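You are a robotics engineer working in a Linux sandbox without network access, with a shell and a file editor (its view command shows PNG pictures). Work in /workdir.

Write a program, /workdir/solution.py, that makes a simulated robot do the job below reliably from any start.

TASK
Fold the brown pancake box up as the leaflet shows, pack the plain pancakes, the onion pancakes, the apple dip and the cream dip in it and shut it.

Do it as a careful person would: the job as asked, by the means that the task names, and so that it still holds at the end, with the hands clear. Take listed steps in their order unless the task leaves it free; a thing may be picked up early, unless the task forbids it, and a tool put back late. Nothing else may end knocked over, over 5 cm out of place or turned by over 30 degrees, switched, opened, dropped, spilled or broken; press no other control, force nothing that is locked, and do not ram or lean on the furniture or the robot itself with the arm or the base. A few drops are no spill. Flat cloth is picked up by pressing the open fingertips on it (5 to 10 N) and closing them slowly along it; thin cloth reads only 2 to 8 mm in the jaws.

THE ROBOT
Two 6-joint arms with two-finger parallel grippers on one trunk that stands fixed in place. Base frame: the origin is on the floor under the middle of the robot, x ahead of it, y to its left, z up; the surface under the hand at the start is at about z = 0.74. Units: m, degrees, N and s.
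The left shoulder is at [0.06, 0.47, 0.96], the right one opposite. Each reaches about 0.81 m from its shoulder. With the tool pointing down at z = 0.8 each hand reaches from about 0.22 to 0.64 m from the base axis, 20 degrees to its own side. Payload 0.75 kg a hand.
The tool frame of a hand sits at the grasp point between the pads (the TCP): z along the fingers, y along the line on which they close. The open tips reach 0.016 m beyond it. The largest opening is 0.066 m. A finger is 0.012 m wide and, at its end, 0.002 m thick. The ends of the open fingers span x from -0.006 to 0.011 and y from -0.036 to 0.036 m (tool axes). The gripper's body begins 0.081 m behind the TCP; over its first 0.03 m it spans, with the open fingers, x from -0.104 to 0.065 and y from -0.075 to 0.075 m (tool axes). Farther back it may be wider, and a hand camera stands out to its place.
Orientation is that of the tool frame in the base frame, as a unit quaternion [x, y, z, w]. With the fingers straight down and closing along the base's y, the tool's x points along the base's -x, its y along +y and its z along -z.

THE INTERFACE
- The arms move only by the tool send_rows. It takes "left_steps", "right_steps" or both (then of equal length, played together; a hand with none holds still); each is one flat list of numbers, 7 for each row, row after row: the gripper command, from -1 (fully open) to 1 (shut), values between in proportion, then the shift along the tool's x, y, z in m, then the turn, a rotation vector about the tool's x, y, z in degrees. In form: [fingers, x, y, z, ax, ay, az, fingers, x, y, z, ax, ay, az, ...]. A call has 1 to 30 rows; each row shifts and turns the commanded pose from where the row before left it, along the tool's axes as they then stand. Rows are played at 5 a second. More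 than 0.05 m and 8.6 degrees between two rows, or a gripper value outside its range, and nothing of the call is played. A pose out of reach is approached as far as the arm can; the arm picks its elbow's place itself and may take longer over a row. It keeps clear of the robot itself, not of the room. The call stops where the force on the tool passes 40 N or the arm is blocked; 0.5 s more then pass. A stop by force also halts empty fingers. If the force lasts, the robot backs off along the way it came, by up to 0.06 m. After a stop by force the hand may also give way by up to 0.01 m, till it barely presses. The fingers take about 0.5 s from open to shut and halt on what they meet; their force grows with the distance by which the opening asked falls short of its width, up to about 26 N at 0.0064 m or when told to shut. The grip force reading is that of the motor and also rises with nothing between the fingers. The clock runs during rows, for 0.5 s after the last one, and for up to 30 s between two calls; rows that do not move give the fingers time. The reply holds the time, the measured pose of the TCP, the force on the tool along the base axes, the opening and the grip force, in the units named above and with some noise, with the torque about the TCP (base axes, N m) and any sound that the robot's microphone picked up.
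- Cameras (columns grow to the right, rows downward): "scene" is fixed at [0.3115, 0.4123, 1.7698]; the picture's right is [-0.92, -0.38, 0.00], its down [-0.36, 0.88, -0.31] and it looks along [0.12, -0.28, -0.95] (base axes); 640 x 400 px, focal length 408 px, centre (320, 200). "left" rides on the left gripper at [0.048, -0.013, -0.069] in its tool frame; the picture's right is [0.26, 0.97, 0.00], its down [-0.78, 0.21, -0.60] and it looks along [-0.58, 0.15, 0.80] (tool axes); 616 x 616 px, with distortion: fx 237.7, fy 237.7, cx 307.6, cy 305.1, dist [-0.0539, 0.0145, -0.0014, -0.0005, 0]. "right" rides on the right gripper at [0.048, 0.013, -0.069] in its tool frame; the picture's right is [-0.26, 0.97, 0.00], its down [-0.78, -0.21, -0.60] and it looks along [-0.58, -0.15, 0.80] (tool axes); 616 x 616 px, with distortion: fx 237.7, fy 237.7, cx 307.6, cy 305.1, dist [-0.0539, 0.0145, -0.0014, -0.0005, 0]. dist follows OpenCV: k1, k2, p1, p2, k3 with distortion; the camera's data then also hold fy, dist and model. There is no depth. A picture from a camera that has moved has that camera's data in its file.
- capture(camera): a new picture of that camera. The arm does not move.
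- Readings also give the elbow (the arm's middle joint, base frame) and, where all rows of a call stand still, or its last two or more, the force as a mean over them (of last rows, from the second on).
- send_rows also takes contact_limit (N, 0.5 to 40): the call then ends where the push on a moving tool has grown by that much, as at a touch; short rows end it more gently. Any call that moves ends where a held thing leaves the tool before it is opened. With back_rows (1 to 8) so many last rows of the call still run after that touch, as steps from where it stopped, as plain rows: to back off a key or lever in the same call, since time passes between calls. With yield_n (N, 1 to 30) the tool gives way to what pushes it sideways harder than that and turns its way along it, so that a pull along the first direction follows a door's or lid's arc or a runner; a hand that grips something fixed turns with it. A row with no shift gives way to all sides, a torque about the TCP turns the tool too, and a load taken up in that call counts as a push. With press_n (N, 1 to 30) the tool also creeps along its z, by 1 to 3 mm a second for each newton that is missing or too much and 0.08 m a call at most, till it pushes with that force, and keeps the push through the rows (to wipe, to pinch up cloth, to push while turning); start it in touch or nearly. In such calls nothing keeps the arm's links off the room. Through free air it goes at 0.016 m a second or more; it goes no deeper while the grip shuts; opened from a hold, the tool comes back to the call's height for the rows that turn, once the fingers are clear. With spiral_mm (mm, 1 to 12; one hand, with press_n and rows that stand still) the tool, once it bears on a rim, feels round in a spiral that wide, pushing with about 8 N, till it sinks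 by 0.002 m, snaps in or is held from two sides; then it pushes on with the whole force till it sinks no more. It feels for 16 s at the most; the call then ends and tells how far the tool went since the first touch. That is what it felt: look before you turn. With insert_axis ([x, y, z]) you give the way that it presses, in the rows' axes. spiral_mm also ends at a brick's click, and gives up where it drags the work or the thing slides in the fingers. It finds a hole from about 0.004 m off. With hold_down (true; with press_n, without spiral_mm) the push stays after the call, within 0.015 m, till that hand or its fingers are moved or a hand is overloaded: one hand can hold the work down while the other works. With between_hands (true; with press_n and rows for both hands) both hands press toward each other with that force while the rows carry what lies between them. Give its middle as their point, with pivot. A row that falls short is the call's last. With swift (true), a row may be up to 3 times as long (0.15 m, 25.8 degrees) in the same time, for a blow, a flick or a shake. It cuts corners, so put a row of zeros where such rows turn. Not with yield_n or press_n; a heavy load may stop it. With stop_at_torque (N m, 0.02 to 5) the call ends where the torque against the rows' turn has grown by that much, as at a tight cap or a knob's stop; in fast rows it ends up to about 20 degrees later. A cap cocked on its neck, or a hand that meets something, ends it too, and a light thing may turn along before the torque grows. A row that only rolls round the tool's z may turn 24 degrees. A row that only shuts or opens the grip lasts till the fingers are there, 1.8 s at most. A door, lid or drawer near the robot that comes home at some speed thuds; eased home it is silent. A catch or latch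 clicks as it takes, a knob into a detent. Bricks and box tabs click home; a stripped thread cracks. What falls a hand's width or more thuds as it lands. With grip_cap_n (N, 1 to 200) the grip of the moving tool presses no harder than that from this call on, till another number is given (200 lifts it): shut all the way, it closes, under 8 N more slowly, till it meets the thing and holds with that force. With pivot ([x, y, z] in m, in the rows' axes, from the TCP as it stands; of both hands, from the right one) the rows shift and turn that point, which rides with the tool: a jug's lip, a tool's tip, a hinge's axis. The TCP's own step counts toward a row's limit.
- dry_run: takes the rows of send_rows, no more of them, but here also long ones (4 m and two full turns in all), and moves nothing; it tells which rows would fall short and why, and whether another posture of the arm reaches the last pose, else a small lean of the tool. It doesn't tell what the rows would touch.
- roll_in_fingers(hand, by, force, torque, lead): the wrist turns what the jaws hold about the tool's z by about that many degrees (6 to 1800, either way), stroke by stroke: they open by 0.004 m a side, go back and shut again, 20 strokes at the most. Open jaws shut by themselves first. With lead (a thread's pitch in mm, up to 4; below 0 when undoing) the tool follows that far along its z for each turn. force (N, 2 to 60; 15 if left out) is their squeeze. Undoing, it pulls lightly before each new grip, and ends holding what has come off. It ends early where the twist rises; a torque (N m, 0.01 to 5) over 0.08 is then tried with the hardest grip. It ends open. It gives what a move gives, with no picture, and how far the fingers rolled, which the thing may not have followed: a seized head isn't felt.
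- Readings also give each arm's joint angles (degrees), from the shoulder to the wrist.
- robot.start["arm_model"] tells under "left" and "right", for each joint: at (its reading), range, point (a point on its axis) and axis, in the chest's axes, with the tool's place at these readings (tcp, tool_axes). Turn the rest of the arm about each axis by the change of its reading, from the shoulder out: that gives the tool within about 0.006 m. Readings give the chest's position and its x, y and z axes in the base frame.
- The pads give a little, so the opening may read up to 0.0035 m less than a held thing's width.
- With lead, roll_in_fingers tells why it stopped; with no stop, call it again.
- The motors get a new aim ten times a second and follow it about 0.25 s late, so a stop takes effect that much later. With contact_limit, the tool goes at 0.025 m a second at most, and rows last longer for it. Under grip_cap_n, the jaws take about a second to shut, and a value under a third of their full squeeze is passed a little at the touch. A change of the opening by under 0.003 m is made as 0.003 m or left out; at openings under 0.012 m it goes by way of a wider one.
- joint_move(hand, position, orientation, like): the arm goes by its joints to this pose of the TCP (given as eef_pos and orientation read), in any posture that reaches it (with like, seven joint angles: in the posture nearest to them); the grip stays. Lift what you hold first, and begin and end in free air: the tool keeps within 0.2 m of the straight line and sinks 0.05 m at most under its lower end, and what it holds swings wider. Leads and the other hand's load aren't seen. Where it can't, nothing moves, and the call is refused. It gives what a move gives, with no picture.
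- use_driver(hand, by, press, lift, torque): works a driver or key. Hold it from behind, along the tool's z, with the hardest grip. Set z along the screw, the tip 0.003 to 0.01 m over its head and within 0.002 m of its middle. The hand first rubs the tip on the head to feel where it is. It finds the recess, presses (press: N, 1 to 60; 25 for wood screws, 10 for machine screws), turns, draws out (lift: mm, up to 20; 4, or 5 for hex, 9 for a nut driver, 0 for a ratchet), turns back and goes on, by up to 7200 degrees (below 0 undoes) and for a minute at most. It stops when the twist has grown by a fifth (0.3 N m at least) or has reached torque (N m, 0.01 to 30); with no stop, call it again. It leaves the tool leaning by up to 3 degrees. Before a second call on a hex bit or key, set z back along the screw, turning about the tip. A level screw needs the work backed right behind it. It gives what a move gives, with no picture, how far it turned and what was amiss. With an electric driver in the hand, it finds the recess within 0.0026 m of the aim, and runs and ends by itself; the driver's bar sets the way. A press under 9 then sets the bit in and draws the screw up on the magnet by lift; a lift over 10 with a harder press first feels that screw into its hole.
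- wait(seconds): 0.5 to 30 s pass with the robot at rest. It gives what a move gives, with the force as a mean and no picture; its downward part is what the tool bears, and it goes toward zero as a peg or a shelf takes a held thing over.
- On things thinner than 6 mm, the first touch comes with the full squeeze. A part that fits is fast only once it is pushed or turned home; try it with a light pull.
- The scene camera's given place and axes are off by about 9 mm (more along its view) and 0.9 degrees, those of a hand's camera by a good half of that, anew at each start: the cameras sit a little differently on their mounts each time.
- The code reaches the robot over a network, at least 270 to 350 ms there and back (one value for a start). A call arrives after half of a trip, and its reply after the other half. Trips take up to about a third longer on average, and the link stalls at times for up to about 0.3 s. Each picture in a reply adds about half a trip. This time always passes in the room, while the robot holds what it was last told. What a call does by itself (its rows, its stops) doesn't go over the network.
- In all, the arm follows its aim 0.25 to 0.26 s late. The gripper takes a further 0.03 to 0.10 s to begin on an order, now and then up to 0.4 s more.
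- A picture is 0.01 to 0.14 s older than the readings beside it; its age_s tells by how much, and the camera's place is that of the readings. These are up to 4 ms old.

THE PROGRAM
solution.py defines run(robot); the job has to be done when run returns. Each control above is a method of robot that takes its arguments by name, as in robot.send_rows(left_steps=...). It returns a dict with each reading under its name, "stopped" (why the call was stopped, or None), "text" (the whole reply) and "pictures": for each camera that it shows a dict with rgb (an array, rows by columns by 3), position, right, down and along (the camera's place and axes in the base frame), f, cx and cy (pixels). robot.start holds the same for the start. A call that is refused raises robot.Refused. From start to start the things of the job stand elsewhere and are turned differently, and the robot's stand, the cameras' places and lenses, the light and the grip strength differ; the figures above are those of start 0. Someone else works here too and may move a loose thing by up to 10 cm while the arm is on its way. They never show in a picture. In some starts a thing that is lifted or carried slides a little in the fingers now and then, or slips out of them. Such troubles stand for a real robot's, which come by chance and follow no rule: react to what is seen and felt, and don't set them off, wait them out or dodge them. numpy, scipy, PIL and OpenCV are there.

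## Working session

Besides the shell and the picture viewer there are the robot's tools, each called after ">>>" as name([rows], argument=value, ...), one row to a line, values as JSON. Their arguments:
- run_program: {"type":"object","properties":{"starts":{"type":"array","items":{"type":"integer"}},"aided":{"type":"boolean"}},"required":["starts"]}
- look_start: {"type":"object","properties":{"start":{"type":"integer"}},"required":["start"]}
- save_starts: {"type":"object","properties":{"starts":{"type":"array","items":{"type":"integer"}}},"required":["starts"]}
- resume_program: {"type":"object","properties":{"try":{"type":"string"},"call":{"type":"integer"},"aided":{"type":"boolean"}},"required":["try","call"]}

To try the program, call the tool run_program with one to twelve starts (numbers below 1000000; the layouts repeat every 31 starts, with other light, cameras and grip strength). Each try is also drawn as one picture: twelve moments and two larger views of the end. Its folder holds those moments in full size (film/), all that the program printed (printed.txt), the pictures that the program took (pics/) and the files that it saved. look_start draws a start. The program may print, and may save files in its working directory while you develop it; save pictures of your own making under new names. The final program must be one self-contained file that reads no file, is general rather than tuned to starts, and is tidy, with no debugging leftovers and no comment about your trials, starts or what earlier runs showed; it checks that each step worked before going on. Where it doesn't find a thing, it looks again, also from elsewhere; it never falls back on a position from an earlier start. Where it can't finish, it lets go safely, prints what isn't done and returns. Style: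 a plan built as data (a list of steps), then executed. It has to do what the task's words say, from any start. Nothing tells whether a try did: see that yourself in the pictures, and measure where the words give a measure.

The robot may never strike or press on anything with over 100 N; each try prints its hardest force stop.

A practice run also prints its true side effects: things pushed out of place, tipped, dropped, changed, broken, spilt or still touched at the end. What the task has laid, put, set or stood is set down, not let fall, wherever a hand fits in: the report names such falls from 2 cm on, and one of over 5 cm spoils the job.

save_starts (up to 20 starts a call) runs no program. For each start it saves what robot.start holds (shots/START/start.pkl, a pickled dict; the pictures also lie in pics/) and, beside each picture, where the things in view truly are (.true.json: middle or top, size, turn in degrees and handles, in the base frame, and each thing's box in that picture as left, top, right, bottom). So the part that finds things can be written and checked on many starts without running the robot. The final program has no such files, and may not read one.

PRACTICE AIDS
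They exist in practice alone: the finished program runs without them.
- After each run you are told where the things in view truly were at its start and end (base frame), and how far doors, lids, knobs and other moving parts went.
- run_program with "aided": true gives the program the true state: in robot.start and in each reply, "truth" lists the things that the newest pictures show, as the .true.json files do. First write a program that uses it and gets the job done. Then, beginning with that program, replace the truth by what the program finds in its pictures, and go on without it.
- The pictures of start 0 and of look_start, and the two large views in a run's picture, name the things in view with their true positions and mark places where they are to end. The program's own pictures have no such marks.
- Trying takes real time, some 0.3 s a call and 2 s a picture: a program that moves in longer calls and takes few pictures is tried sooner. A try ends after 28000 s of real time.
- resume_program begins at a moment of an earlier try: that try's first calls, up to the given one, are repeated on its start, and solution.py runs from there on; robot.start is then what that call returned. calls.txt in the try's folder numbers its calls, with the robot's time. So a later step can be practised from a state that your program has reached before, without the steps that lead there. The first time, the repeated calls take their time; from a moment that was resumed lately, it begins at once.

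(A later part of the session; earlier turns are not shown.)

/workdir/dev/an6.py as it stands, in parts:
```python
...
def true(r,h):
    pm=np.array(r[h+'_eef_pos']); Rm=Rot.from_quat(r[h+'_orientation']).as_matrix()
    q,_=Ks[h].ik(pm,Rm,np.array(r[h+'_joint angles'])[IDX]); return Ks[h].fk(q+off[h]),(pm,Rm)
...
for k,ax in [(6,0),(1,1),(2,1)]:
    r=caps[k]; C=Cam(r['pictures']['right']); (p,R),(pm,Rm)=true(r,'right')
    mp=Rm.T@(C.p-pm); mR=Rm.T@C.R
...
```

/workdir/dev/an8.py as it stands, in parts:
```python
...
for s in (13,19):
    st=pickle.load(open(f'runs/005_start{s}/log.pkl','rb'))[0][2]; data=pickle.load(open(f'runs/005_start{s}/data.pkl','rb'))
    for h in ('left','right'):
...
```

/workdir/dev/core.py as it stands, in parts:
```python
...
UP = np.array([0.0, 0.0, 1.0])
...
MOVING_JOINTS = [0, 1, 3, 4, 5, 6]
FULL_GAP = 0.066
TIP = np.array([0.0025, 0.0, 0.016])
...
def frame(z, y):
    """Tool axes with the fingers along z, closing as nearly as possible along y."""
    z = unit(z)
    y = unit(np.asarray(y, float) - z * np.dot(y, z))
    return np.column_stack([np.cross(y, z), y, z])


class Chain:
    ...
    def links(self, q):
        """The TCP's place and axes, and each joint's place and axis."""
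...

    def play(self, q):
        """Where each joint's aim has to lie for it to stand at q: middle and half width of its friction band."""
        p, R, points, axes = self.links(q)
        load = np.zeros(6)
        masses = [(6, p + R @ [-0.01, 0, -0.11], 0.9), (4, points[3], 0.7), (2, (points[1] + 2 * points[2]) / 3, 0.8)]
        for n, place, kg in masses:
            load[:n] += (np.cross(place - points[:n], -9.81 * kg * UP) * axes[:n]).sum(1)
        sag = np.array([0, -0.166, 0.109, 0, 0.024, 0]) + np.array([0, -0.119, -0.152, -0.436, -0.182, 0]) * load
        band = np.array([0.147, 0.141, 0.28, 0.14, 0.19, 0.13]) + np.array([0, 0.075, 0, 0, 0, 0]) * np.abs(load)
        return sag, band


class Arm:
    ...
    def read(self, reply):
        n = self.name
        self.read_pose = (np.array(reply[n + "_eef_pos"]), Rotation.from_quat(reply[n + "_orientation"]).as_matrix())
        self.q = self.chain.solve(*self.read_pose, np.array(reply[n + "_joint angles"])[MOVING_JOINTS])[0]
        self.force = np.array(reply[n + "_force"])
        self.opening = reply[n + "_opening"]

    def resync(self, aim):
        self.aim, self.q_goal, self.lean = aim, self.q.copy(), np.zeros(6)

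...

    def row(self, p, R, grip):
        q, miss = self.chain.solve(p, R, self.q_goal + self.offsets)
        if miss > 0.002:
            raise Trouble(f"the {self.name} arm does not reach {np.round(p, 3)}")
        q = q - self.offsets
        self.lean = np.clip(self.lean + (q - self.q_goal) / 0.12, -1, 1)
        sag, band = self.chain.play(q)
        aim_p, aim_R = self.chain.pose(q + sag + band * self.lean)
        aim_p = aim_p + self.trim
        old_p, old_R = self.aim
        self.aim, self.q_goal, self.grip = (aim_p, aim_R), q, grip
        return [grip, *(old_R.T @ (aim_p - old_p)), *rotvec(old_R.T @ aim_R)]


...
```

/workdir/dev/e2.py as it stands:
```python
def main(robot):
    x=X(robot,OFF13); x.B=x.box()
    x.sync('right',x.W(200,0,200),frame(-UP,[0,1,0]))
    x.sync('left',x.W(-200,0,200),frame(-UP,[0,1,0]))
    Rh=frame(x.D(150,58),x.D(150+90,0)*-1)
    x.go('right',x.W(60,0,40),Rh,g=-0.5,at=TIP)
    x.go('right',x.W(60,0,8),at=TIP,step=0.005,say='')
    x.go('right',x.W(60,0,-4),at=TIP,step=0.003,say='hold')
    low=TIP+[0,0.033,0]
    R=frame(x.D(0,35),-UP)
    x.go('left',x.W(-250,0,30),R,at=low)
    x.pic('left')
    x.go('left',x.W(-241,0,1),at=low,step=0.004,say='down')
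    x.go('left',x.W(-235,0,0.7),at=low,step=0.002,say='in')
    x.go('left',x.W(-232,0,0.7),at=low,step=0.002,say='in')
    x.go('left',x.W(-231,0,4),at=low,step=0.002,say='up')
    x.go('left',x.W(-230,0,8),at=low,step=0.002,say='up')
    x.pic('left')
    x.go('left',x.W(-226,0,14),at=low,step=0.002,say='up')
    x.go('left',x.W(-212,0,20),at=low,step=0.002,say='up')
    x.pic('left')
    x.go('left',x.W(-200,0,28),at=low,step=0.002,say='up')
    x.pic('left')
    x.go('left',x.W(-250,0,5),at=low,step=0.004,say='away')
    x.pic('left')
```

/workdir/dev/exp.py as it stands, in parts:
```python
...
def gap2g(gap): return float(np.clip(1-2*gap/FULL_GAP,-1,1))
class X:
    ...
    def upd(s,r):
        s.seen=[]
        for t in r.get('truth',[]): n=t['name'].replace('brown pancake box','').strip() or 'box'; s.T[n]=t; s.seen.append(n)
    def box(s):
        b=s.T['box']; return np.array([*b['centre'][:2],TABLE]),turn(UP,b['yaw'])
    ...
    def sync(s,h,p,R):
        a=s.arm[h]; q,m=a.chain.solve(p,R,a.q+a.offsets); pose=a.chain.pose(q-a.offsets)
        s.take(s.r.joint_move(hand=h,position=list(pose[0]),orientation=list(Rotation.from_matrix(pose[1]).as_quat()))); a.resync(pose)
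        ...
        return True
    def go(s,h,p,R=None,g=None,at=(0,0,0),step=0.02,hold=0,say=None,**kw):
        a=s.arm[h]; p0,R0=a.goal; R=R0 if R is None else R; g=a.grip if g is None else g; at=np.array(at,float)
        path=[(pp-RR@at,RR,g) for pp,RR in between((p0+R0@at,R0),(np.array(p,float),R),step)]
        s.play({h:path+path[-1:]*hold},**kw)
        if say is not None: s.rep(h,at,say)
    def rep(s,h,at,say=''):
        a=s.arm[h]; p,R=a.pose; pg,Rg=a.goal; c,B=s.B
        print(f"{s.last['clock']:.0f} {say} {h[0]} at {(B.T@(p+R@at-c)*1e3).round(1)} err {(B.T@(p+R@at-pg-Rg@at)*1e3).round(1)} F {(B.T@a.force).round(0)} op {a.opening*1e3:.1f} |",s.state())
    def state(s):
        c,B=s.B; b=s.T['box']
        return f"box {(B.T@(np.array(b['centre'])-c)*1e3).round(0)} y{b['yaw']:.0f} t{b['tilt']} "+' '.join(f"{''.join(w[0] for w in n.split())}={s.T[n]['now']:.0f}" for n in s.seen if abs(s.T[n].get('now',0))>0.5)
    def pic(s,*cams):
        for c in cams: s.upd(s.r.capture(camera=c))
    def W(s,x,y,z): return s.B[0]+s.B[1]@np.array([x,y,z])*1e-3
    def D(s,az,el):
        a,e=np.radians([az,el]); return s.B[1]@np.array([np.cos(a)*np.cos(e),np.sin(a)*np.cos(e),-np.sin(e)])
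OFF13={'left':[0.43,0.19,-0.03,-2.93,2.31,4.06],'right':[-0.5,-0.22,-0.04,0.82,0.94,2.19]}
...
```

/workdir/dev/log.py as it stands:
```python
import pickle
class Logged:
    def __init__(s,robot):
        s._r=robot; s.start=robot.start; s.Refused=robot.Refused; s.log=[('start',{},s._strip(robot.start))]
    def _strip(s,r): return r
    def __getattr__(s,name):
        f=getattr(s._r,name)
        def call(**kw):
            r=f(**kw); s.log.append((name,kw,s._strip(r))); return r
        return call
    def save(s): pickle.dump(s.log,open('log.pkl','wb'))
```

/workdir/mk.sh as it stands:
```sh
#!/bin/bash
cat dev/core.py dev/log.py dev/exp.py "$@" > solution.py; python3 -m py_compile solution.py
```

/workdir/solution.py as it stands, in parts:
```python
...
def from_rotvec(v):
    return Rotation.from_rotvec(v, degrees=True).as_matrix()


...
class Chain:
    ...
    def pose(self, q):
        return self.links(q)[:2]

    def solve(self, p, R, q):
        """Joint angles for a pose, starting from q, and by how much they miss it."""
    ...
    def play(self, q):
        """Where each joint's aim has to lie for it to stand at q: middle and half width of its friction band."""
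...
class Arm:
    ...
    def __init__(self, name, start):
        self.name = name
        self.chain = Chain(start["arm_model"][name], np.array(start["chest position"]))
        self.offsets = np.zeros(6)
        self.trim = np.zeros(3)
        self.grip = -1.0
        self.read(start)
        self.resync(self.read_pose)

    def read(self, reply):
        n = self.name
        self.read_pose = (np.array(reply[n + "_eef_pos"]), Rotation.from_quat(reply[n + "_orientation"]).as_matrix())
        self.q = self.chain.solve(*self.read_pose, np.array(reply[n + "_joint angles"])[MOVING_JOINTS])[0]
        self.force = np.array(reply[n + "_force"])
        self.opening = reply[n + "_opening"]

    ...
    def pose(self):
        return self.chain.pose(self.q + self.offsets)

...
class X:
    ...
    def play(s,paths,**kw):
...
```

>>> run_program(starts=[13], aided=true)

```text
start 13: the program crashed; ended at 4 s after 2 calls; force stops 0; side effects: none; picture: runs/007_start13/film.png
truly, at the start (base frame, m): brown pancake box middle [0.341, 0.166, 0.741], turned -86.0 degrees; plain pancakes middle [0.478, -0.209, 0.757], turned 86.0 degrees; brown pancake box inside top [0.345, 0.166, 0.743], turned -86.0 degrees; onion pancakes middle [0.578, -0.133, 0.757], turned 86.0 degrees; apple dip middle [0.483, -0.127, 0.757], turned 86.0 degrees; cream dip middle [0.573, -0.215, 0.757], turned 86.0 degrees; brown pancake box right front ear middle [0.251, 0.028, 0.741], turned to -0.0 degrees (shut 90.0, open 0.0); brown pancake box front wall middle [0.241, 0.159, 0.741], turned to 0.0 degrees (shut 90.0, open 0.0); brown pancake box right outer wall middle [0.35, 0.031, 0.741], turned to 0.0 degrees (shut 90.0, open 0.0); brown pancake box right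 wall top middle [0.352, -0.004, 0.741], turned to 0.0 degrees (shut 90.0, open 0.0); small red tray middle [0.528, -0.171, 0.746], turned 86.0 degrees; brown pancake box right inner wall middle [0.355, -0.038, 0.741], turned to 0.0 degrees (shut 90.0, open 0.0); brown pancake box right back ear middle [0.449, 0.042, 0.741], turned to 0.0 degrees (shut 90.0, open 0.0); brown pancake box back wall middle [0.441, 0.172, 0.741], turned to -0.0 degrees (shut 90.0, open 0.0); brown pancake box left front ear middle [0.233, 0.29, 0.741], turned to -0.0 degrees (shut 90.0, open 0.0); brown pancake box left outer wall middle [0.332, 0.3, 0.741], turned to 0.0 degrees (shut 90.0, open 0.0)
truly, at the end (base frame, m): brown pancake box middle [0.341, 0.166, 0.741], turned -86.0 degrees; plain pancakes middle [0.478, -0.209, 0.757], turned 86.0 degrees; brown pancake box inside top [0.345, 0.166, 0.743], turned -86.0 degrees; onion pancakes middle [0.578, -0.133, 0.757], turned 86.0 degrees; apple dip middle [0.483, -0.127, 0.757], turned 86.0 degrees; cream dip middle [0.573, -0.215, 0.757], turned 86.0 degrees; brown pancake box right inner wall middle [0.355, -0.038, 0.741], turned to 0.0 degrees (shut 90.0, open 0.0); brown pancake box right wall top middle [0.352, -0.004, 0.741], turned to 0.0 degrees (shut 90.0, open 0.0); brown pancake box left inner wall middle [0.327, 0.369, 0.741], turned to 0.0 degrees (shut 90.0, open 0.0); brown pancake box left wall top middle [0.329, 0.335, 0.741], turned to 0.0 degrees (shut 90.0, open 0.0); brown pancake box right outer wall middle [0.35, 0.031, 0.741], turned to 0.0 degrees (shut 90.0, open 0.0); brown pancake box left outer wall middle [0.332, 0.3, 0.741], turned to 0.0 degrees (shut 90.0, open 0.0); brown pancake box left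 back ear middle [0.431, 0.303, 0.741], turned to 0.0 degrees (shut 90.0, open 0.0); brown pancake box right front ear middle [0.251, 0.028, 0.741], turned to -0.0 degrees (shut 90.0, open 0.0); brown pancake box right back ear middle [0.449, 0.042, 0.741], turned to 0.0 degrees (shut 90.0, open 0.0); brown pancake box left front ear middle [0.233, 0.29, 0.741], turned to -0.0 degrees (shut 90.0, open 0.0)
truly, parts that move: brown pancake box right front ear turns from 90 (shut) to 0 (open) degrees: -0 at the start, -0 to -0 on the way, -0 at the end; brown pancake box front wall turns from 90 (shut) to 0 (open) degrees: 0 at the start, 0 to 0 on the way, 0 at the end; brown pancake box right outer wall turns from 90 (shut) to 0 (open) degrees: 0 at the start, 0 to 0 on the way, 0 at the end; brown pancake box right wall top turns from 90 (shut) to 0 (open) degrees: 0 at the start, 0 to 0 on the way, 0 at the end; brown pancake box right inner wall turns from 90 (shut) to 0 (open) degrees: 0 at the start, 0 to 0 on the way, 0 at the end; brown pancake box right back ear turns from 90 (shut) to 0 (open) degrees: 0 at the start, 0 to 0 on the way, 0 at the end; brown pancake box back wall turns from 90 (shut) to 0 (open) degrees: -0 at the start, -0 to -0 on the way, -0 at the end; brown pancake box left front ear turns from 90 (shut) to 0 (open) degrees: -0 at the start, -0 to -0 on the way, -0 at the end
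Traceback (most recent call last):
  File "solution.py", line 211, in run
    try: main(robot)
         ~~~~^^^^^^^
  File "solution.py", line 218, in main
    x.go('right',x.W(60,0,40),Rh,g=-0.5,at=TIP)
    ~~~~^^^^^^^^^^^^^^^^^^^^^^^^^^^^^^^^^^^^^^^
  File "solution.py", line 195, in go
    s.play({h:path+path[-1:]*hold},**kw)
    ~~~~~~^^^^^^^^^^^^^^^^^^^^^^^^^^^^^^
  File "solution.py", line 186, in play
    v=v+[v[-1]]*(n-len(v)); args[h+'_steps']=[float(x) for w in v[i:i+30] for x in s.arm[h].row(*w)]
                                                                                   ~~~~~~~~~~~~^^^^
  File "solution.py", line 133, in row
    raise Trouble(f"the {self.name} arm does not reach {np.round(p, 3)}")
<run_path>.Trouble: the right arm does not reach [0.341 0.097 0.792]
```

```bash
cd /workdir && cat > dev/mock.py <<'E'
import sys,pickle,json,copy,numpy as np,runpy,os
from scipy.spatial.transform import Rotation as Rot
G=runpy.run_path('/workdir/solution.py')
class Refused(Exception): pass
class Mock:
    Refused=Refused
    def __init__(s,n,start=None):
        s.start=start or pickle.load(open(f'/workdir/shots/{n}/start.pkl','rb'))
        if start is None:
            d={}
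            for c in ['scene','left','right']:
                for t in json.load(open(f'/workdir/shots/{n}/pics/000_{c}.true.json'))['things']: d[t['name']]=t
            s.start['truth']=list(d.values())
        s.st={k:v for k,v in s.start.items()}; s.ch={h:G['Chain'](s.start['arm_model'][h],np.array(s.start['chest position'])) for h in ('left','right')}
        s.cmd={h:(np.array(s.st[h+'_eef_pos']),Rot.from_quat(s.st[h+'_orientation']).as_matrix()) for h in s.ch}
        s.q={h:np.array(s.st[h+'_joint angles'])[[0,1,3,4,5,6]] for h in s.ch}; s.calls=0
    def put(s,h,p,R,like=None):
        q,m=s.ch[h].solve(p,R,s.q[h] if like is None else like)
        if m>0.002: print('MOCK: out of reach',h,p,m,q.round(0))
        if like is None and np.abs(q-s.q[h]).max()>25: print('MOCK: joint jump',h,s.calls,s.q[h].round(0),q.round(0))
        s.q[h]=q; s.cmd[h]=(p,R); qq=q-s.ch[h].play(q)[0]; p,R=s.ch[h].pose(qq)
        s.st[h+'_eef_pos']=list(p); s.st[h+'_orientation']=list(Rot.from_matrix(R).as_quat()); s.st[h+'_joint angles']=list(np.insert(qq,2,0))
    def send_rows(s,**kw):
        s.calls+=1
        for h in s.ch:
            if h+'_steps' in kw:
                rows=np.reshape(kw[h+'_steps'],(-1,7)); assert len(rows)<=30
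                for r in rows:
                    assert np.linalg.norm(r[1:4])<=0.05 and np.linalg.norm(r[4:])<=8.6,r
                    p,R=s.cmd[h]; s.put(h,p+R@r[1:4],R@Rot.from_rotvec(r[4:],degrees=True).as_matrix()); s.st[h+'_opening']=(1-r[0])*0.033
        s.st['clock']+=0.8+0.2*len(rows); return dict(s.st)
    def joint_move(s,hand,position,orientation,like=None):
        s.put(hand,np.array(position),Rot.from_quat(orientation).as_matrix(),s.q[hand] if like is None else np.array(like)[[0,1,3,4,5,6]]); return dict(s.st)
    def capture(s,camera): return dict(stopped=None,pictures=s.start['pictures'],truth=s.start.get('truth',[]))
    def wait(s,seconds): return dict(s.st)
if __name__=='__main__':
    os.chdir('/tmp'); 
    if len(sys.argv)>2: m=Mock(0,{**pickle.load(open('/workdir/'+sys.argv[1]+'/log.pkl','rb'))[0][2],**[r for n,k,r in pickle.load(open('/workdir/'+sys.argv[1]+'/log.pkl','rb'))[:int(sys.argv[2])+1] if 'clock' in r][-1]})
    else: m=Mock(int(sys.argv[1]))
    import io,contextlib; f=io.StringIO()
    try:
        with contextlib.redirect_stdout(f): G['run'](m)
    finally:
        L=f.getvalue().splitlines(); print('\n'.join([l for l in L if 'MOCK' in l][:8]+L[-2:])); print('calls',m.calls,'clock',m.st['clock'])
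E
sed -i "s/Rh=frame(x.D(150,58),x.D(150+90,0)\*-1)/Rh=frame(x.D(155,52),x.D(155+90,0)*-1)/" dev/e2.py; ./mk.sh dev/e2.py; python3 dev/mock.py 13
```

```text
26 up l at [-199.6   -0.3   29.5] err [ 0.4 -0.3  1.5] F [0. 1. 0.] op 66.0 | box [0. 0. 1.] y-86 t0 
29 away l at [-250.3   -0.2    3.4] err [-0.3 -0.2 -1.6] F [0. 1. 0.] op 66.0 | box [0. 0. 1.] y-86 t0 
calls 13 clock 29.4
```

>>> run_program(starts=[13], aided=true)

```text
start 13: the program ran to its end; ended at 36 s after 20 calls; force stops 0; side effects: cake box is still touched; picture: runs/008_start13/film.png
truly, at the start (base frame, m): brown pancake box middle [0.341, 0.166, 0.741], turned -86.0 degrees; plain pancakes middle [0.478, -0.209, 0.757], turned 86.0 degrees; brown pancake box inside top [0.345, 0.166, 0.743], turned -86.0 degrees; onion pancakes middle [0.578, -0.133, 0.757], turned 86.0 degrees; apple dip middle [0.483, -0.127, 0.757], turned 86.0 degrees; cream dip middle [0.573, -0.215, 0.757], turned 86.0 degrees; brown pancake box right front ear middle [0.251, 0.028, 0.741], turned to -0.0 degrees (shut 90.0, open 0.0); brown pancake box front wall middle [0.241, 0.159, 0.741], turned to 0.0 degrees (shut 90.0, open 0.0); brown pancake box right outer wall middle [0.35, 0.031, 0.741], turned to 0.0 degrees (shut 90.0, open 0.0); brown pancake box right wall top middle [0.352, -0.004, 0.741], turned to 0.0 degrees (shut 90.0, open 0.0); small red tray middle [0.528, -0.171, 0.746], turned 86.0 degrees; brown pancake box right inner wall middle [0.355, -0.038, 0.741], turned to 0.0 degrees (shut 90.0, open 0.0); brown pancake box right back ear middle [0.449, 0.042, 0.741], turned to 0.0 degrees (shut 90.0, open 0.0); brown pancake box back wall middle [0.441, 0.172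, 0.741], turned to -0.0 degrees (shut 90.0, open 0.0); brown pancake box left front ear middle [0.233, 0.29, 0.741], turned to -0.0 degrees (shut 90.0, open 0.0); brown pancake box left outer wall middle [0.332, 0.3, 0.741], turned to 0.0 degrees (shut 90.0, open 0.0)
truly, at the end (base frame, m): brown pancake box middle [0.345, 0.172, 0.741], turned -86.0 degrees; plain pancakes middle [0.478, -0.209, 0.757], turned 86.0 degrees; brown pancake box inside top [0.349, 0.172, 0.743], turned -86.0 degrees; onion pancakes middle [0.578, -0.133, 0.757], turned 86.0 degrees; apple dip middle [0.483, -0.127, 0.757], turned 86.0 degrees; cream dip middle [0.573, -0.215, 0.757], turned 86.0 degrees; brown pancake box left inner wall middle [0.332, 0.376, 0.742], turned to 0.0 degrees (shut 90.0, open 0.0); brown pancake box right outer wall middle [0.353, 0.037, 0.742], turned to 0.0 degrees (shut 90.0, open 0.0); brown pancake box left wall top middle [0.334, 0.342, 0.742], turned to -0.0 degrees (shut 90.0, open 0.0); brown pancake box right wall top middle [0.355, 0.003, 0.742], turned to -0.0 degrees (shut 90.0, open 0.0); brown pancake box left outer wall middle [0.336, 0.307, 0.742], turned to 0.0 degrees (shut 90.0, open 0.0); brown pancake box right front ear middle [0.254, 0.035, 0.742], turned to 0.0 degrees (shut 90.0, open 0.0); brown pancake box front wall middle [0.245, 0.166, 0.742], turned to 0.0 degrees (shut 90.0, open 0.0); brown pancake box right back ear middle [0.452, 0.048, 0.742], turned to 0.0 degrees (shut 90.0, open 0.0); brown pancake box back wall middle [0.445, 0.178, 0.741], turned to 0.0 degrees (shut 90.0, open 0.0); brown pancake box right inner wall middle [0.357, -0.032, 0.742], turned to -0.0 degrees (shut 90.0, open 0.0)
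truly, parts that move: brown pancake box right front ear turns from 90 (shut) to 0 (open) degrees: -0 at the start, -0 to -0 on the way, 0 at the end; brown pancake box front wall turns from 90 (shut) to 0 (open) degrees: 0 at the start, 0 to 0 on the way, 0 at the end; brown pancake box right outer wall turns from 90 (shut) to 0 (open) degrees: 0 at the start, 0 to 0 on the way, 0 at the end; brown pancake box right wall top turns from 90 (shut) to 0 (open) degrees: 0 at the start, 0 to 0 on the way, -0 at the end; brown pancake box right inner wall turns from 90 (shut) to 0 (open) degrees: 0 at the start, 0 to 0 on the way, -0 at the end; brown pancake box right back ear turns from 90 (shut) to 0 (open) degrees: 0 at the start, 0 to 0 on the way, 0 at the end; brown pancake box back wall turns from 90 (shut) to 0 (open) degrees: -0 at the start, -0 to -0 on the way, 0 at the end; brown pancake box left front ear turns from 90 (shut) to 0 (open) degrees: -0 at the start, -0 to -0 on the way, -0 at the end
11  r at [59.6 -0.5  7.9] err [-0.4 -0.5 -0.1] F [ 8. -5.  5.] op 50.0 | box [0. 0. 1.] y-86 t0 
13 hold r at [54.5  2.7  7.8] err [-5.6  2.7 11.8] F [11. -7. 12.] op 49.8 | box [-5.  3.  2.] y-86 t0 
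18 down l at [-241.3   -0.     3. ] err [-0.3 -0.   2. ] F [-3. -2. 10.] op 65.0 | box [-6.  3.  1.] y-86 t0 
20 in l at [-240.4    0.2    2.5] err [-5.4  0.2  1.8] F [-10.   0.   9.] op 64.7 | box [-6.  3.  1.] y-86 t0 
21 in l at [-238.6    1.1    2.5] err [-6.6  1.1  1.8] F [-10.   0.   7.] op 64.7 | box [-6.  3.  1.] y-86 t0 
23 up l at [-231.    -0.9    4. ] err [ 0.  -0.9 -0. ] F [-1.  4. -9.] op 65.9 | box [-6.  3.  1.] y-86 t0 
24 up l at [-230.7   -1.5    7.7] err [-0.7 -1.5 -0.3] F [ -2.   5. -10.] op 65.9 | box [-6.  4.  1.] y-86 t0 
26 up l at [-225.8   -1.4   12.5] err [ 0.1 -1.3 -1.5] F [-2.  5. -9.] op 65.9 | box [-6.  4.  1.] y-86 t0 
29 up l at [-212.1   -1.4   19.1] err [-0.1 -1.4 -0.9] F [-2.  4. -8.] op 65.9 | box [-6.  4.  1.] y-86 t0 
32 up l at [-200.1   -1.7   26.7] err [-0.1 -1.7 -1.3] F [-1.  3. -8.] op 65.9 | box [-6.  4.  1.] y-86 t0 
36 away l at [-248.9   -0.9    6.8] err [ 1.1 -0.9  1.8] F [ 2. -3.  4.] op 65.9 | box [-6.  4.  1.] y-86 t0
```

```bash
cd /workdir && python3 - <<'E'
s=open('dev/core.py').read()
s=s.replace('''    def play(self, q):''','''    def give(self, q, force):
        """By how much the joints' aims have to lead for the fingertips to push with this force."""
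        p, R, points, axes = self.links(q)
        return (np.cross(p + R @ TIP - points, force) * axes).sum(1) * JOINT_GIVE

    def play(self, q):''')
s=s.replace('FULL_GAP =','JOINT_GIVE = np.array([0.13, 0.119, 0.152, 0.4, 0.18, 0.4])\nFULL_GAP =')
s=s.replace('''    def row(self, p, R, grip):''','''    def row(self, p, R, grip, push=None):''')
s=s.replace('''        self.lean = np.clip(self.lean + (q - self.q_goal) / 0.12, -1, 1)
''','''        lead = np.zeros(6) if push is None else self.chain.give(q, push)
        self.lean = np.clip(self.lean + (q + lead - self.q_goal - self.lead) / 0.12, -1, 1)
        self.lead = lead
''').replace("q + sag + band","q + lead + sag + band").replace("self.aim, self.q_goal, self.lean = aim, self.q.copy(), np.zeros(6)","self.aim, self.q_goal, self.lean, self.lead = aim, self.q.copy(), np.zeros(6), np.zeros(6)")
open('dev/core.py','w').write(s)
s=open('dev/exp.py').read()
s=s.replace("say=None,**kw):","say=None,push=None,**kw):").replace("(pp-RR@at,RR,g) for","(pp-RR@at,RR,g,push) for")
s=s.replace("    def rep(s","""    def low(s,R,gap):
        c=np.array([[x,y,0.016] for x in (-0.0025,0.0075) for y in (-gap/2,gap/2)]); z=c@R[2]; w=z<z.min()+0.0005
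        return c[w].mean(0)
    def press(s,h,x,y,R,gap,N=8,z=3):
        at=s.low(R,gap); s.go(h,s.W(x,y,z+25),R,g=gap2g(gap),at=at)
        s.go(h,s.W(x,y,z+4),at=at,step=0.005,say=''); s.go(h,s.W(x,y,z),at=at,step=0.002)
        a=s.arm[h]; s.play({h:[(*a.goal,a.grip,-UP*N*k/3) for k in (1,2,3,3)]}); s.rep(h,at,'pressed')
    def rep(s""")
open('dev/exp.py','w').write(s)
s=open('dev/e2.py').read()
a=s.index("    x.go('right',x.W(60,0,40)"); b=s.index("    low=")
s=s[:a]+"    x.press('right',60,0,Rh,0.05)\n    x.B=x.box()\n"+s[b:]
s=s.replace("x.W(-241,0,1)","x.W(-243,0,1)")
open('dev/e2.py','w').write(s)
E
./mk.sh dev/e2.py; python3 dev/mock.py 13
```

```text
27 up l at [-199.6   -0.3   29.5] err [ 0.4 -0.3  1.5] F [0. 1. 0.] op 66.0 | box [0. 0. 1.] y-86 t0 
30 away l at [-250.3   -0.2    3.4] err [-0.3 -0.2 -1.6] F [0. 1. 0.] op 66.0 | box [0. 0. 1.] y-86 t0 
calls 14 clock 30.4
```

>>> run_program(starts=[13], aided=true)

```text
start 13: the program ran to its end; ended at 37 s after 21 calls; force stops 0; side effects: cake box is still touched; picture: runs/009_start13/film.png
truly, at the start (base frame, m): brown pancake box middle [0.341, 0.166, 0.741], turned -86.0 degrees; plain pancakes middle [0.478, -0.209, 0.757], turned 86.0 degrees; brown pancake box inside top [0.345, 0.166, 0.743], turned -86.0 degrees; onion pancakes middle [0.578, -0.133, 0.757], turned 86.0 degrees; apple dip middle [0.483, -0.127, 0.757], turned 86.0 degrees; cream dip middle [0.573, -0.215, 0.757], turned 86.0 degrees; brown pancake box right front ear middle [0.251, 0.028, 0.741], turned to -0.0 degrees (shut 90.0, open 0.0); brown pancake box front wall middle [0.241, 0.159, 0.741], turned to 0.0 degrees (shut 90.0, open 0.0); brown pancake box right outer wall middle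 [0.35, 0.031, 0.741], turned to 0.0 degrees (shut 90.0, open 0.0); brown pancake box right wall top middle [0.352, -0.004, 0.741], turned to 0.0 degrees (shut 90.0, open 0.0); small red tray middle [0.528, -0.171, 0.746], turned 86.0 degrees; brown pancake box right inner wall middle [0.355, -0.038, 0.741], turned to 0.0 degrees (shut 90.0, open 0.0); brown pancake box right back ear middle [0.449, 0.042, 0.741], turned to 0.0 degrees (shut 90.0, open 0.0); brown pancake box back wall middle [0.441, 0.172, 0.741], turned to -0.0 degrees (shut 90.0, open 0.0); brown pancake box left front ear middle [0.233, 0.29, 0.741], turned to -0.0 degrees (shut 90.0, open 0.0); brown pancake box left outer wall middle [0.332, 0.3, 0.741], turned to 0.0 degrees (shut 90.0, open 0.0)
truly, at the end (base frame, m): brown pancake box middle [0.349, 0.147, 0.741], turned -85.0 degrees; plain pancakes middle [0.478, -0.209, 0.757], turned 86.0 degrees; brown pancake box inside top [0.353, 0.147, 0.743], turned -85.0 degrees; onion pancakes middle [0.579, -0.133, 0.757], turned 86.0 degrees; apple dip middle [0.483, -0.127, 0.757], turned 86.0 degrees; cream dip middle [0.574, -0.215, 0.757], turned 86.0 degrees; brown pancake box left inner wall middle [0.331, 0.35, 0.742], turned to 0.3 degrees (shut 90.0, open 0.0); brown pancake box right outer wall middle [0.362, 0.012, 0.742], turned to 0.0 degrees (shut 90.0, open 0.0); brown pancake box left wall top middle [0.334, 0.316, 0.742], turned to 0.1 degrees (shut 90.0, open 0.0); brown pancake box front wall middle [0.249, 0.137, 0.742], turned to 0.0 degrees (shut 90.0, open 0.0); brown pancake box back wall middle [0.45, 0.156, 0.741], turned to 0.0 degrees (shut 90.0, open 0.0); brown pancake box right wall top middle [0.365, -0.023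, 0.742], turned to 0.0 degrees (shut 90.0, open 0.0); brown pancake box right front ear middle [0.262, 0.007, 0.742], turned to 0.0 degrees (shut 90.0, open 0.0); brown pancake box left outer wall middle [0.337, 0.281, 0.741], turned to -0.0 degrees (shut 90.0, open 0.0); brown pancake box right back ear middle [0.46, 0.025, 0.742], turned to 0.0 degrees (shut 90.0, open 0.0); brown pancake box right inner wall middle [0.368, -0.057, 0.742], turned to 0.0 degrees (shut 90.0, open 0.0)
truly, parts that move: brown pancake box right front ear turns from 90 (shut) to 0 (open) degrees: -0 at the start, -0 to -0 on the way, 0 at the end; brown pancake box front wall turns from 90 (shut) to 0 (open) degrees: 0 at the start, 0 to 0 on the way, 0 at the end; brown pancake box right outer wall turns from 90 (shut) to 0 (open) degrees: 0 at the start, 0 to 0 on the way, 0 at the end; brown pancake box right wall top turns from 90 (shut) to 0 (open) degrees: 0 at the start, 0 to 0 on the way, 0 at the end; brown pancake box right inner wall turns from 90 (shut) to 0 (open) degrees: 0 at the start, 0 to 0 on the way, 0 at the end; brown pancake box right back ear turns from 90 (shut) to 0 (open) degrees: 0 at the start, 0 to 0 on the way, 0 at the end; brown pancake box back wall turns from 90 (shut) to 0 (open) degrees: -0 at the start, -0 to -0 on the way, 0 at the end; brown pancake box left front ear turns from 90 (shut) to 0 (open) degrees: -0 at the start, -0 to -0 on the way, -0 at the end
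10  r at [60.9 -1.   5.6] err [ 0.9 -1.  -1.4] F [10. -7.  6.] op 50.0 | box [0. 0. 1.] y-86 t0 
13 pressed r at [59.2 -0.3  4.6] err [-0.8 -0.3  1.6] F [ 1. -1.  9.] op 49.8 | box [-1.  0.  1.] y-86 t0 
19 down l at [-242.2   -0.7    1.5] err [ 0.8 -0.7  0.5] F [-0. -4.  5.] op 65.9 | box [0. 0. 1.] y-86 t0 
21 in l at [-238.6    1.1    0.5] err [-3.6  1.1 -0.2] F [-5.  3.  2.] op 65.9 | box [0. 0. 1.] y-86 t0 
22 in l at [-238.5    2.5    0.6] err [-6.5  2.5 -0.1] F [-7.  3.  2.] op 65.9 | box [0. 0. 1.] y-86 t0 
23 up l at [-238.2    2.5    2.9] err [-7.2  2.5 -1. ] F [ -8.   4. -10.] op 65.9 | box [0. 0. 1.] y-86 t0 
25 up l at [-237.8    2.8    7.2] err [-7.8  2.8 -0.8] F [-9.  4. -9.] op 65.9 | box [ 1. -0.  1.] y-86 t0 liw=2 lwt=2 low=1
27 up l at [-236.1    3.5   12.2] err [-10.1   3.5  -1.8] F [-10.   2.  -7.] op 65.9 | box [1. 1. 1.] y-86 t0 liw=4 lwt=4
29 up l at [-224.4    4.3   17.7] err [-12.4   4.3  -2.3] F [-13.   5.  -6.] op 65.9 | box [12.  5.  2.] y-85 t0 liw=7 lwt=7
32 up l at [-212.     5.7   28.8] err [-12.    5.7   0.8] F [-13.   4.  -5.] op 65.9 | box [21.  8.  1.] y-85 t0 liw=12 lwt=12
36 away l at [-249.3    0.2    5.4] err [0.7 0.2 0.4] F [ 2. -5.  6.] op 65.9 | box [21.  7.  1.] y-85 t0
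```

```bash
cd /workdir && cat > dev/e3.py <<'E'
def main(robot):
    x=X(robot,OFF13); x.B=x.box()
    x.sync('right',x.W(200,0,200),frame(-UP,[0,1,0]))
    x.sync('left',x.W(-200,0,200),frame(-UP,[0,1,0]))
    Rh=frame(x.D(155,52),x.D(155+90,0)*-1)
    x.press('right',60,0,Rh,0.05,N=12)
    x.B=x.box()
    low=TIP+[0,0.033,0]
    R=frame(x.D(0,40),-UP)
    x.go('left',x.W(-250,0,30),R,at=low)
    x.pic('left')
    x.go('left',x.W(-243,0,1),at=low,step=0.004,say='down')
    x.go('left',x.W(-238,0,0.7),at=low,step=0.002,push=x.D(0,0)*4,say='in')
    def arc(a0,a1,r=68,N=4,hx=-170,el=None):
        path=[]
        for a in np.linspace(a0,a1,int(abs(a1-a0)/3)+2)[1:]:
            t=np.radians(a); Rr=frame(x.D(0,max(40,min(a,100)) if el is None else el),-x.D(0,0)-0.2*UP)
            path.append((x.W(hx-r*np.cos(t),0,0.7+r*np.sin(t))-Rr@low,Rr,-1,x.D(0,a)*N))
        x.play({'left':path}); x.rep('left',low,f'arc {a1}')
    arc(0,15); arc(15,30); arc(30,45); arc(45,60); x.pic('left')
    x.go('left',x.W(-225,0,75),at=low,step=0.004,say='off')
    x.upd(robot.wait(seconds=5)); print(x.state()); x.pic('left')
    x.upd(robot.wait(seconds=20)); print(x.state())
E
./mk.sh dev/e3.py; python3 dev/mock.py 13
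```

```text
box [0. 0. 1.] y-86 t0 
box [0. 0. 1.] y-86 t0 
calls 12 clock 26.2
```

>>> run_program(starts=[13], aided=true)

```text
start 13: the program ran to its end; ended at 58 s after 19 calls; force stops 0; side effects: cake box is still touched; picture: runs/010_start13/film.png
truly, at the start (base frame, m): brown pancake box middle [0.341, 0.166, 0.741], turned -86.0 degrees; plain pancakes middle [0.478, -0.209, 0.757], turned 86.0 degrees; brown pancake box inside top [0.345, 0.166, 0.743], turned -86.0 degrees; onion pancakes middle [0.578, -0.133, 0.757], turned 86.0 degrees; apple dip middle [0.483, -0.127, 0.757], turned 86.0 degrees; cream dip middle [0.573, -0.215, 0.757], turned 86.0 degrees; brown pancake box right front ear middle [0.251, 0.028, 0.741], turned to -0.0 degrees (shut 90.0, open 0.0); brown pancake box front wall middle [0.241, 0.159, 0.741], turned to 0.0 degrees (shut 90.0, open 0.0); brown pancake box right outer wall middle [0.35, 0.031, 0.741], turned to 0.0 degrees (shut 90.0, open 0.0); brown pancake box right wall top middle [0.352, -0.004, 0.741], turned to 0.0 degrees (shut 90.0, open 0.0); small red tray middle [0.528, -0.171, 0.746], turned 86.0 degrees; brown pancake box right inner wall middle [0.355, -0.038, 0.741], turned to 0.0 degrees (shut 90.0, open 0.0); brown pancake box right back ear middle [0.449, 0.042, 0.741], turned to 0.0 degrees (shut 90.0, open 0.0); brown pancake box back wall middle [0.441, 0.172, 0.741], turned to -0.0 degrees (shut 90.0, open 0.0); brown pancake box left front ear middle [0.233, 0.29, 0.741], turned to -0.0 degrees (shut 90.0, open 0.0); brown pancake box left outer wall middle [0.332, 0.3, 0.741], turned to 0.0 degrees (shut 90.0, open 0.0)
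truly, at the end (base frame, m): brown pancake box middle [0.341, 0.166, 0.741], turned -86.0 degrees; plain pancakes middle [0.478, -0.209, 0.757], turned 86.0 degrees; brown pancake box inside top [0.345, 0.166, 0.743], turned -86.0 degrees; onion pancakes middle [0.578, -0.133, 0.757], turned 86.0 degrees; apple dip middle [0.483, -0.127, 0.757], turned 86.0 degrees; cream dip middle [0.573, -0.215, 0.757], turned 86.0 degrees; brown pancake box right outer wall middle [0.35, 0.031, 0.741], turned to 0.0 degrees (shut 90.0, open 0.0); brown pancake box left inner wall middle [0.327, 0.37, 0.741], turned to -0.0 degrees (shut 90.0, open 0.0); brown pancake box right wall top middle [0.352, -0.004, 0.741], turned to -0.0 degrees (shut 90.0, open 0.0); brown pancake box left wall top middle [0.33, 0.335, 0.741], turned to 0.0 degrees (shut 90.0, open 0.0); brown pancake box right front ear middle [0.251, 0.028, 0.742], turned to 0.0 degrees (shut 90.0, open 0.0); brown pancake box front wall middle [0.241, 0.159, 0.742], turned to 0.0 degrees (shut 90.0, open 0.0); brown pancake box right back ear middle [0.449, 0.042, 0.742], turned to 0.0 degrees (shut 90.0, open 0.0); brown pancake box left outer wall middle [0.332, 0.301, 0.741], turned to -0.0 degrees (shut 90.0, open 0.0); brown pancake box back wall middle [0.441, 0.173, 0.741], turned to 0.0 degrees (shut 90.0, open 0.0); brown pancake box right inner wall middle [0.355, -0.038, 0.741], turned to -0.0 degrees (shut 90.0, open 0.0)
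truly, parts that move: brown pancake box right front ear turns from 90 (shut) to 0 (open) degrees: -0 at the start, -0 to -0 on the way, 0 at the end; brown pancake box front wall turns from 90 (shut) to 0 (open) degrees: 0 at the start, 0 to 0 on the way, 0 at the end; brown pancake box right outer wall turns from 90 (shut) to 0 (open) degrees: 0 at the start, 0 to 0 on the way, 0 at the end; brown pancake box right wall top turns from 90 (shut) to 0 (open) degrees: 0 at the start, 0 to 0 on the way, -0 at the end; brown pancake box right inner wall turns from 90 (shut) to 0 (open) degrees: 0 at the start, 0 to 0 on the way, -0 at the end; brown pancake box right back ear turns from 90 (shut) to 0 (open) degrees: 0 at the start, 0 to 0 on the way, 0 at the end; brown pancake box back wall turns from 90 (shut) to 0 (open) degrees: -0 at the start, -0 to -0 on the way, 0 at the end; brown pancake box left front ear turns from 90 (shut) to 0 (open) degrees: -0 at the start, -0 to -0 on the way, -0 at the end
10  r at [60.2 -1.9  5.8] err [ 0.2 -1.9 -1.2] F [10. -7.  5.] op 50.0 | box [0. 0. 1.] y-86 t0 
13 pressed r at [58.1 -1.2  4.6] err [-1.9 -1.2  1.6] F [-11.   8.  10.] op 49.8 | box [-1.  0.  1.] y-86 t0 
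19 down l at [-242.4   -0.2    1.2] err [ 0.6 -0.2  0.2] F [-0. -5.  6.] op 65.9 | box [ 1. -0.  1.] y-86 t0 
20 in l at [-239.9    0.7    0.4] err [-1.9  0.7 -0.3] F [-4.  3.  4.] op 65.7 | box [ 1. -0.  1.] y-86 t0 
22 arc 15 l at [-234.7   -2.1   17.9] err [ 1.  -2.1 -0.4] F [-1.  5. -9.] op 65.9 | box [ 1. -0.  1.] y-86 t0 
24 arc 30 l at [-228.9   -2.5   33.3] err [ 0.  -2.5 -1.4] F [-1.  6. -9.] op 65.9 | box [ 1. -0.  1.] y-86 t0 
26 arc 45 l at [-217.8   -1.7   49. ] err [ 0.2 -1.7  0.2] F [-2.  7. -7.] op 65.9 | box [ 1. -0.  1.] y-86 t0 
28 arc 60 l at [-204.4   -2.1   58.7] err [-0.4 -2.1 -0.9] F [-0.  1. -6.] op 65.9 | box [ 1. -0.  1.] y-86 t0 
31 off l at [-225.2   -0.9   73.8] err [-0.2 -0.9 -1.2] F [ 1.  1. -8.] op 65.9 | box [ 1. -0.  1.] y-86 t0 
box [ 1. -0.  1.] y-86 t0 
box [ 1. -0.  1.] y-86 t0
```

```bash
cd /workdir && cat > dev/e3.py <<'E'
def main(robot):
    x=X(robot,OFF13); x.B=x.box()
    x.sync('right',x.W(200,0,200),frame(-UP,[0,1,0]))
    x.sync('left',x.W(-200,0,200),frame(-UP,[0,1,0]))
    Rh=frame(x.D(155,52),x.D(155+90,0)*-1)
    x.press('right',60,0,Rh,0.05,N=11)
    x.B=x.box()
    low=TIP+[0,0.033,0]
    R=frame(x.D(0,65),-UP)
    x.go('left',x.W(-250,0,30),R,at=low)
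    x.pic('left')
    x.go('left',x.W(-245,0,1.5),at=low,step=0.004,say='down')
    x.go('left',x.W(-236,0,1.5),at=low,step=0.002,say='in')
    x.go('left',x.W(-236,0,1.5),at=low,step=0.002,push=x.D(0,0)*5,hold=1,say='in')
    def arc(a0,a1,r=66,N=5,hx=-170,el=None):
        path=[]
        for a in np.linspace(a0,a1,int(abs(a1-a0)/3)+2)[1:]:
            t=np.radians(a); Rr=frame(x.D(0,max(65,min(a,100)) if el is None else el),-x.D(0,0)-0.2*UP)
            path.append((x.W(hx-r*np.cos(t),0,1.5+r*np.sin(t))-Rr@low,Rr,-1,x.D(0,a)*N))
        x.play({'left':path}); x.rep('left',low,f'arc {a1}')
    arc(0,15); arc(15,30); arc(30,45); arc(45,60); x.pic('left')
    x.go('left',x.W(-225,0,75),at=low,step=0.004,say='off')
    x.upd(robot.wait(seconds=5)); print(x.state()); x.pic('left')
    x.upd(robot.wait(seconds=10)); print(x.state())
E
./mk.sh dev/e3.py; python3 dev/mock.py 13
```

```text
box [0. 0. 1.] y-86 t0 
box [0. 0. 1.] y-86 t0 
calls 13 clock 27.599999999999998
```

>>> run_program(starts=[13], aided=true)

```text
start 13: the program ran to its end; ended at 50 s after 20 calls; force stops 0; side effects: cake box is still touched; picture: runs/011_start13/film.png
truly, at the start (base frame, m): brown pancake box middle [0.341, 0.166, 0.741], turned -86.0 degrees; plain pancakes middle [0.478, -0.209, 0.757], turned 86.0 degrees; brown pancake box inside top [0.345, 0.166, 0.743], turned -86.0 degrees; onion pancakes middle [0.578, -0.133, 0.757], turned 86.0 degrees; apple dip middle [0.483, -0.127, 0.757], turned 86.0 degrees; cream dip middle [0.573, -0.215, 0.757], turned 86.0 degrees; brown pancake box right front ear middle [0.251, 0.028, 0.741], turned to -0.0 degrees (shut 90.0, open 0.0); brown pancake box front wall middle [0.241, 0.159, 0.741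], turned to 0.0 degrees (shut 90.0, open 0.0); brown pancake box right outer wall middle [0.35, 0.031, 0.741], turned to 0.0 degrees (shut 90.0, open 0.0); brown pancake box right wall top middle [0.352, -0.004, 0.741], turned to 0.0 degrees (shut 90.0, open 0.0); small red tray middle [0.528, -0.171, 0.746], turned 86.0 degrees; brown pancake box right inner wall middle [0.355, -0.038, 0.741], turned to 0.0 degrees (shut 90.0, open 0.0); brown pancake box right back ear middle [0.449, 0.042, 0.741], turned to 0.0 degrees (shut 90.0, open 0.0); brown pancake box back wall middle [0.441, 0.172, 0.741], turned to -0.0 degrees (shut 90.0, open 0.0); brown pancake box left front ear middle [0.233, 0.29, 0.741], turned to -0.0 degrees (shut 90.0, open 0.0); brown pancake box left outer wall middle [0.332, 0.3, 0.741], turned to 0.0 degrees (shut 90.0, open 0.0)
truly, at the end (base frame, m): brown pancake box middle [0.341, 0.166, 0.741], turned -86.0 degrees; plain pancakes middle [0.478, -0.209, 0.757], turned 86.0 degrees; brown pancake box inside top [0.345, 0.166, 0.743], turned -86.0 degrees; onion pancakes middle [0.578, -0.133, 0.757], turned 86.0 degrees; apple dip middle [0.483, -0.127, 0.757], turned 86.0 degrees; cream dip middle [0.573, -0.215, 0.757], turned 86.0 degrees; brown pancake box right outer wall middle [0.35, 0.031, 0.741], turned to 0.0 degrees (shut 90.0, open 0.0); brown pancake box left inner wall middle [0.327, 0.37, 0.741], turned to 0.0 degrees (shut 90.0, open 0.0); brown pancake box right wall top middle [0.353, -0.004, 0.741], turned to -0.0 degrees (shut 90.0, open 0.0); brown pancake box left wall top middle [0.329, 0.335, 0.741], turned to -0.0 degrees (shut 90.0, open 0.0); brown pancake box right front ear middle [0.251, 0.028, 0.742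], turned to 0.0 degrees (shut 90.0, open 0.0); brown pancake box front wall middle [0.241, 0.159, 0.742], turned to 0.0 degrees (shut 90.0, open 0.0); brown pancake box left outer wall middle [0.332, 0.301, 0.741], turned to -0.0 degrees (shut 90.0, open 0.0); brown pancake box right back ear middle [0.449, 0.042, 0.742], turned to 0.0 degrees (shut 90.0, open 0.0); brown pancake box back wall middle [0.441, 0.173, 0.741], turned to 0.0 degrees (shut 90.0, open 0.0); brown pancake box right inner wall middle [0.355, -0.038, 0.741], turned to 0.0 degrees (shut 90.0, open 0.0)
truly, parts that move: brown pancake box right front ear turns from 90 (shut) to 0 (open) degrees: -0 at the start, -0 to -0 on the way, 0 at the end; brown pancake box front wall turns from 90 (shut) to 0 (open) degrees: 0 at the start, 0 to 0 on the way, 0 at the end; brown pancake box right outer wall turns from 90 (shut) to 0 (open) degrees: 0 at the start, 0 to 0 on the way, 0 at the end; brown pancake box right wall top turns from 90 (shut) to 0 (open) degrees: 0 at the start, 0 to 0 on the way, -0 at the end; brown pancake box right inner wall turns from 90 (shut) to 0 (open) degrees: 0 at the start, 0 to 0 on the way, 0 at the end; brown pancake box right back ear turns from 90 (shut) to 0 (open) degrees: 0 at the start, 0 to 0 on the way, 0 at the end; brown pancake box back wall turns from 90 (shut) to 0 (open) degrees: -0 at the start, -0 to -0 on the way, 0 at the end; brown pancake box left front ear turns from 90 (shut) to 0 (open) degrees: -0 at the start, -0 to -0 on the way, -0 at the end
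10  r at [60.9 -1.5  5.5] err [ 0.9 -1.5 -1.5] F [10. -6.  5.] op 50.0 | box [0. 0. 1.] y-86 t0 
13 pressed r at [58.8 -0.1  4.6] err [-1.2 -0.1  1.6] F [-8.  6. 10.] op 50.0 | box [0. 0. 1.] y-86 t0 
19 down l at [-244.9   -3.1    1.1] err [ 0.1 -3.1 -0.4] F [-2. -4.  5.] op 65.9 | box [0. 0. 1.] y-86 t0 
21 in l at [-238.     0.3    2. ] err [-2.   0.3  0.5] F [-2. -6.  4.] op 65.9 | box [0. 0. 1.] y-86 t0 
22 in l at [-238.     0.3    1.6] err [-2.   0.3  0.1] F [-3. -5.  3.] op 65.9 | box [0. 0. 1.] y-86 t0 
24 arc 15 l at [-233.4   -0.3   17.8] err [ 0.3 -0.3 -0.7] F [-0.  3. -8.] op 65.9 | box [0. 0. 1.] y-86 t0 
26 arc 30 l at [-227.1   -1.9   34.8] err [ 0.1 -1.9  0.3] F [ 0.  0. -8.] op 65.9 | box [0. 0. 1.] y-86 t0 
28 arc 45 l at [-216.9   -1.6   47. ] err [-0.2 -1.6 -1.1] F [ 0.  0. -8.] op 65.9 | box [0. 0. 1.] y-86 t0 
30 arc 60 l at [-202.3   -3.    57.1] err [ 0.7 -3.  -1.6] F [ 1.  2. -6.] op 65.9 | box [0. 0. 1.] y-86 t0 
33 off l at [-224.8   -1.1   75.6] err [ 0.2 -1.1  0.6] F [ 1.  1. -8.] op 65.9 | box [0. 0. 1.] y-86 t0 
box [0. 0. 1.] y-86 t0 
box [0. 0. 1.] y-86 t0
```

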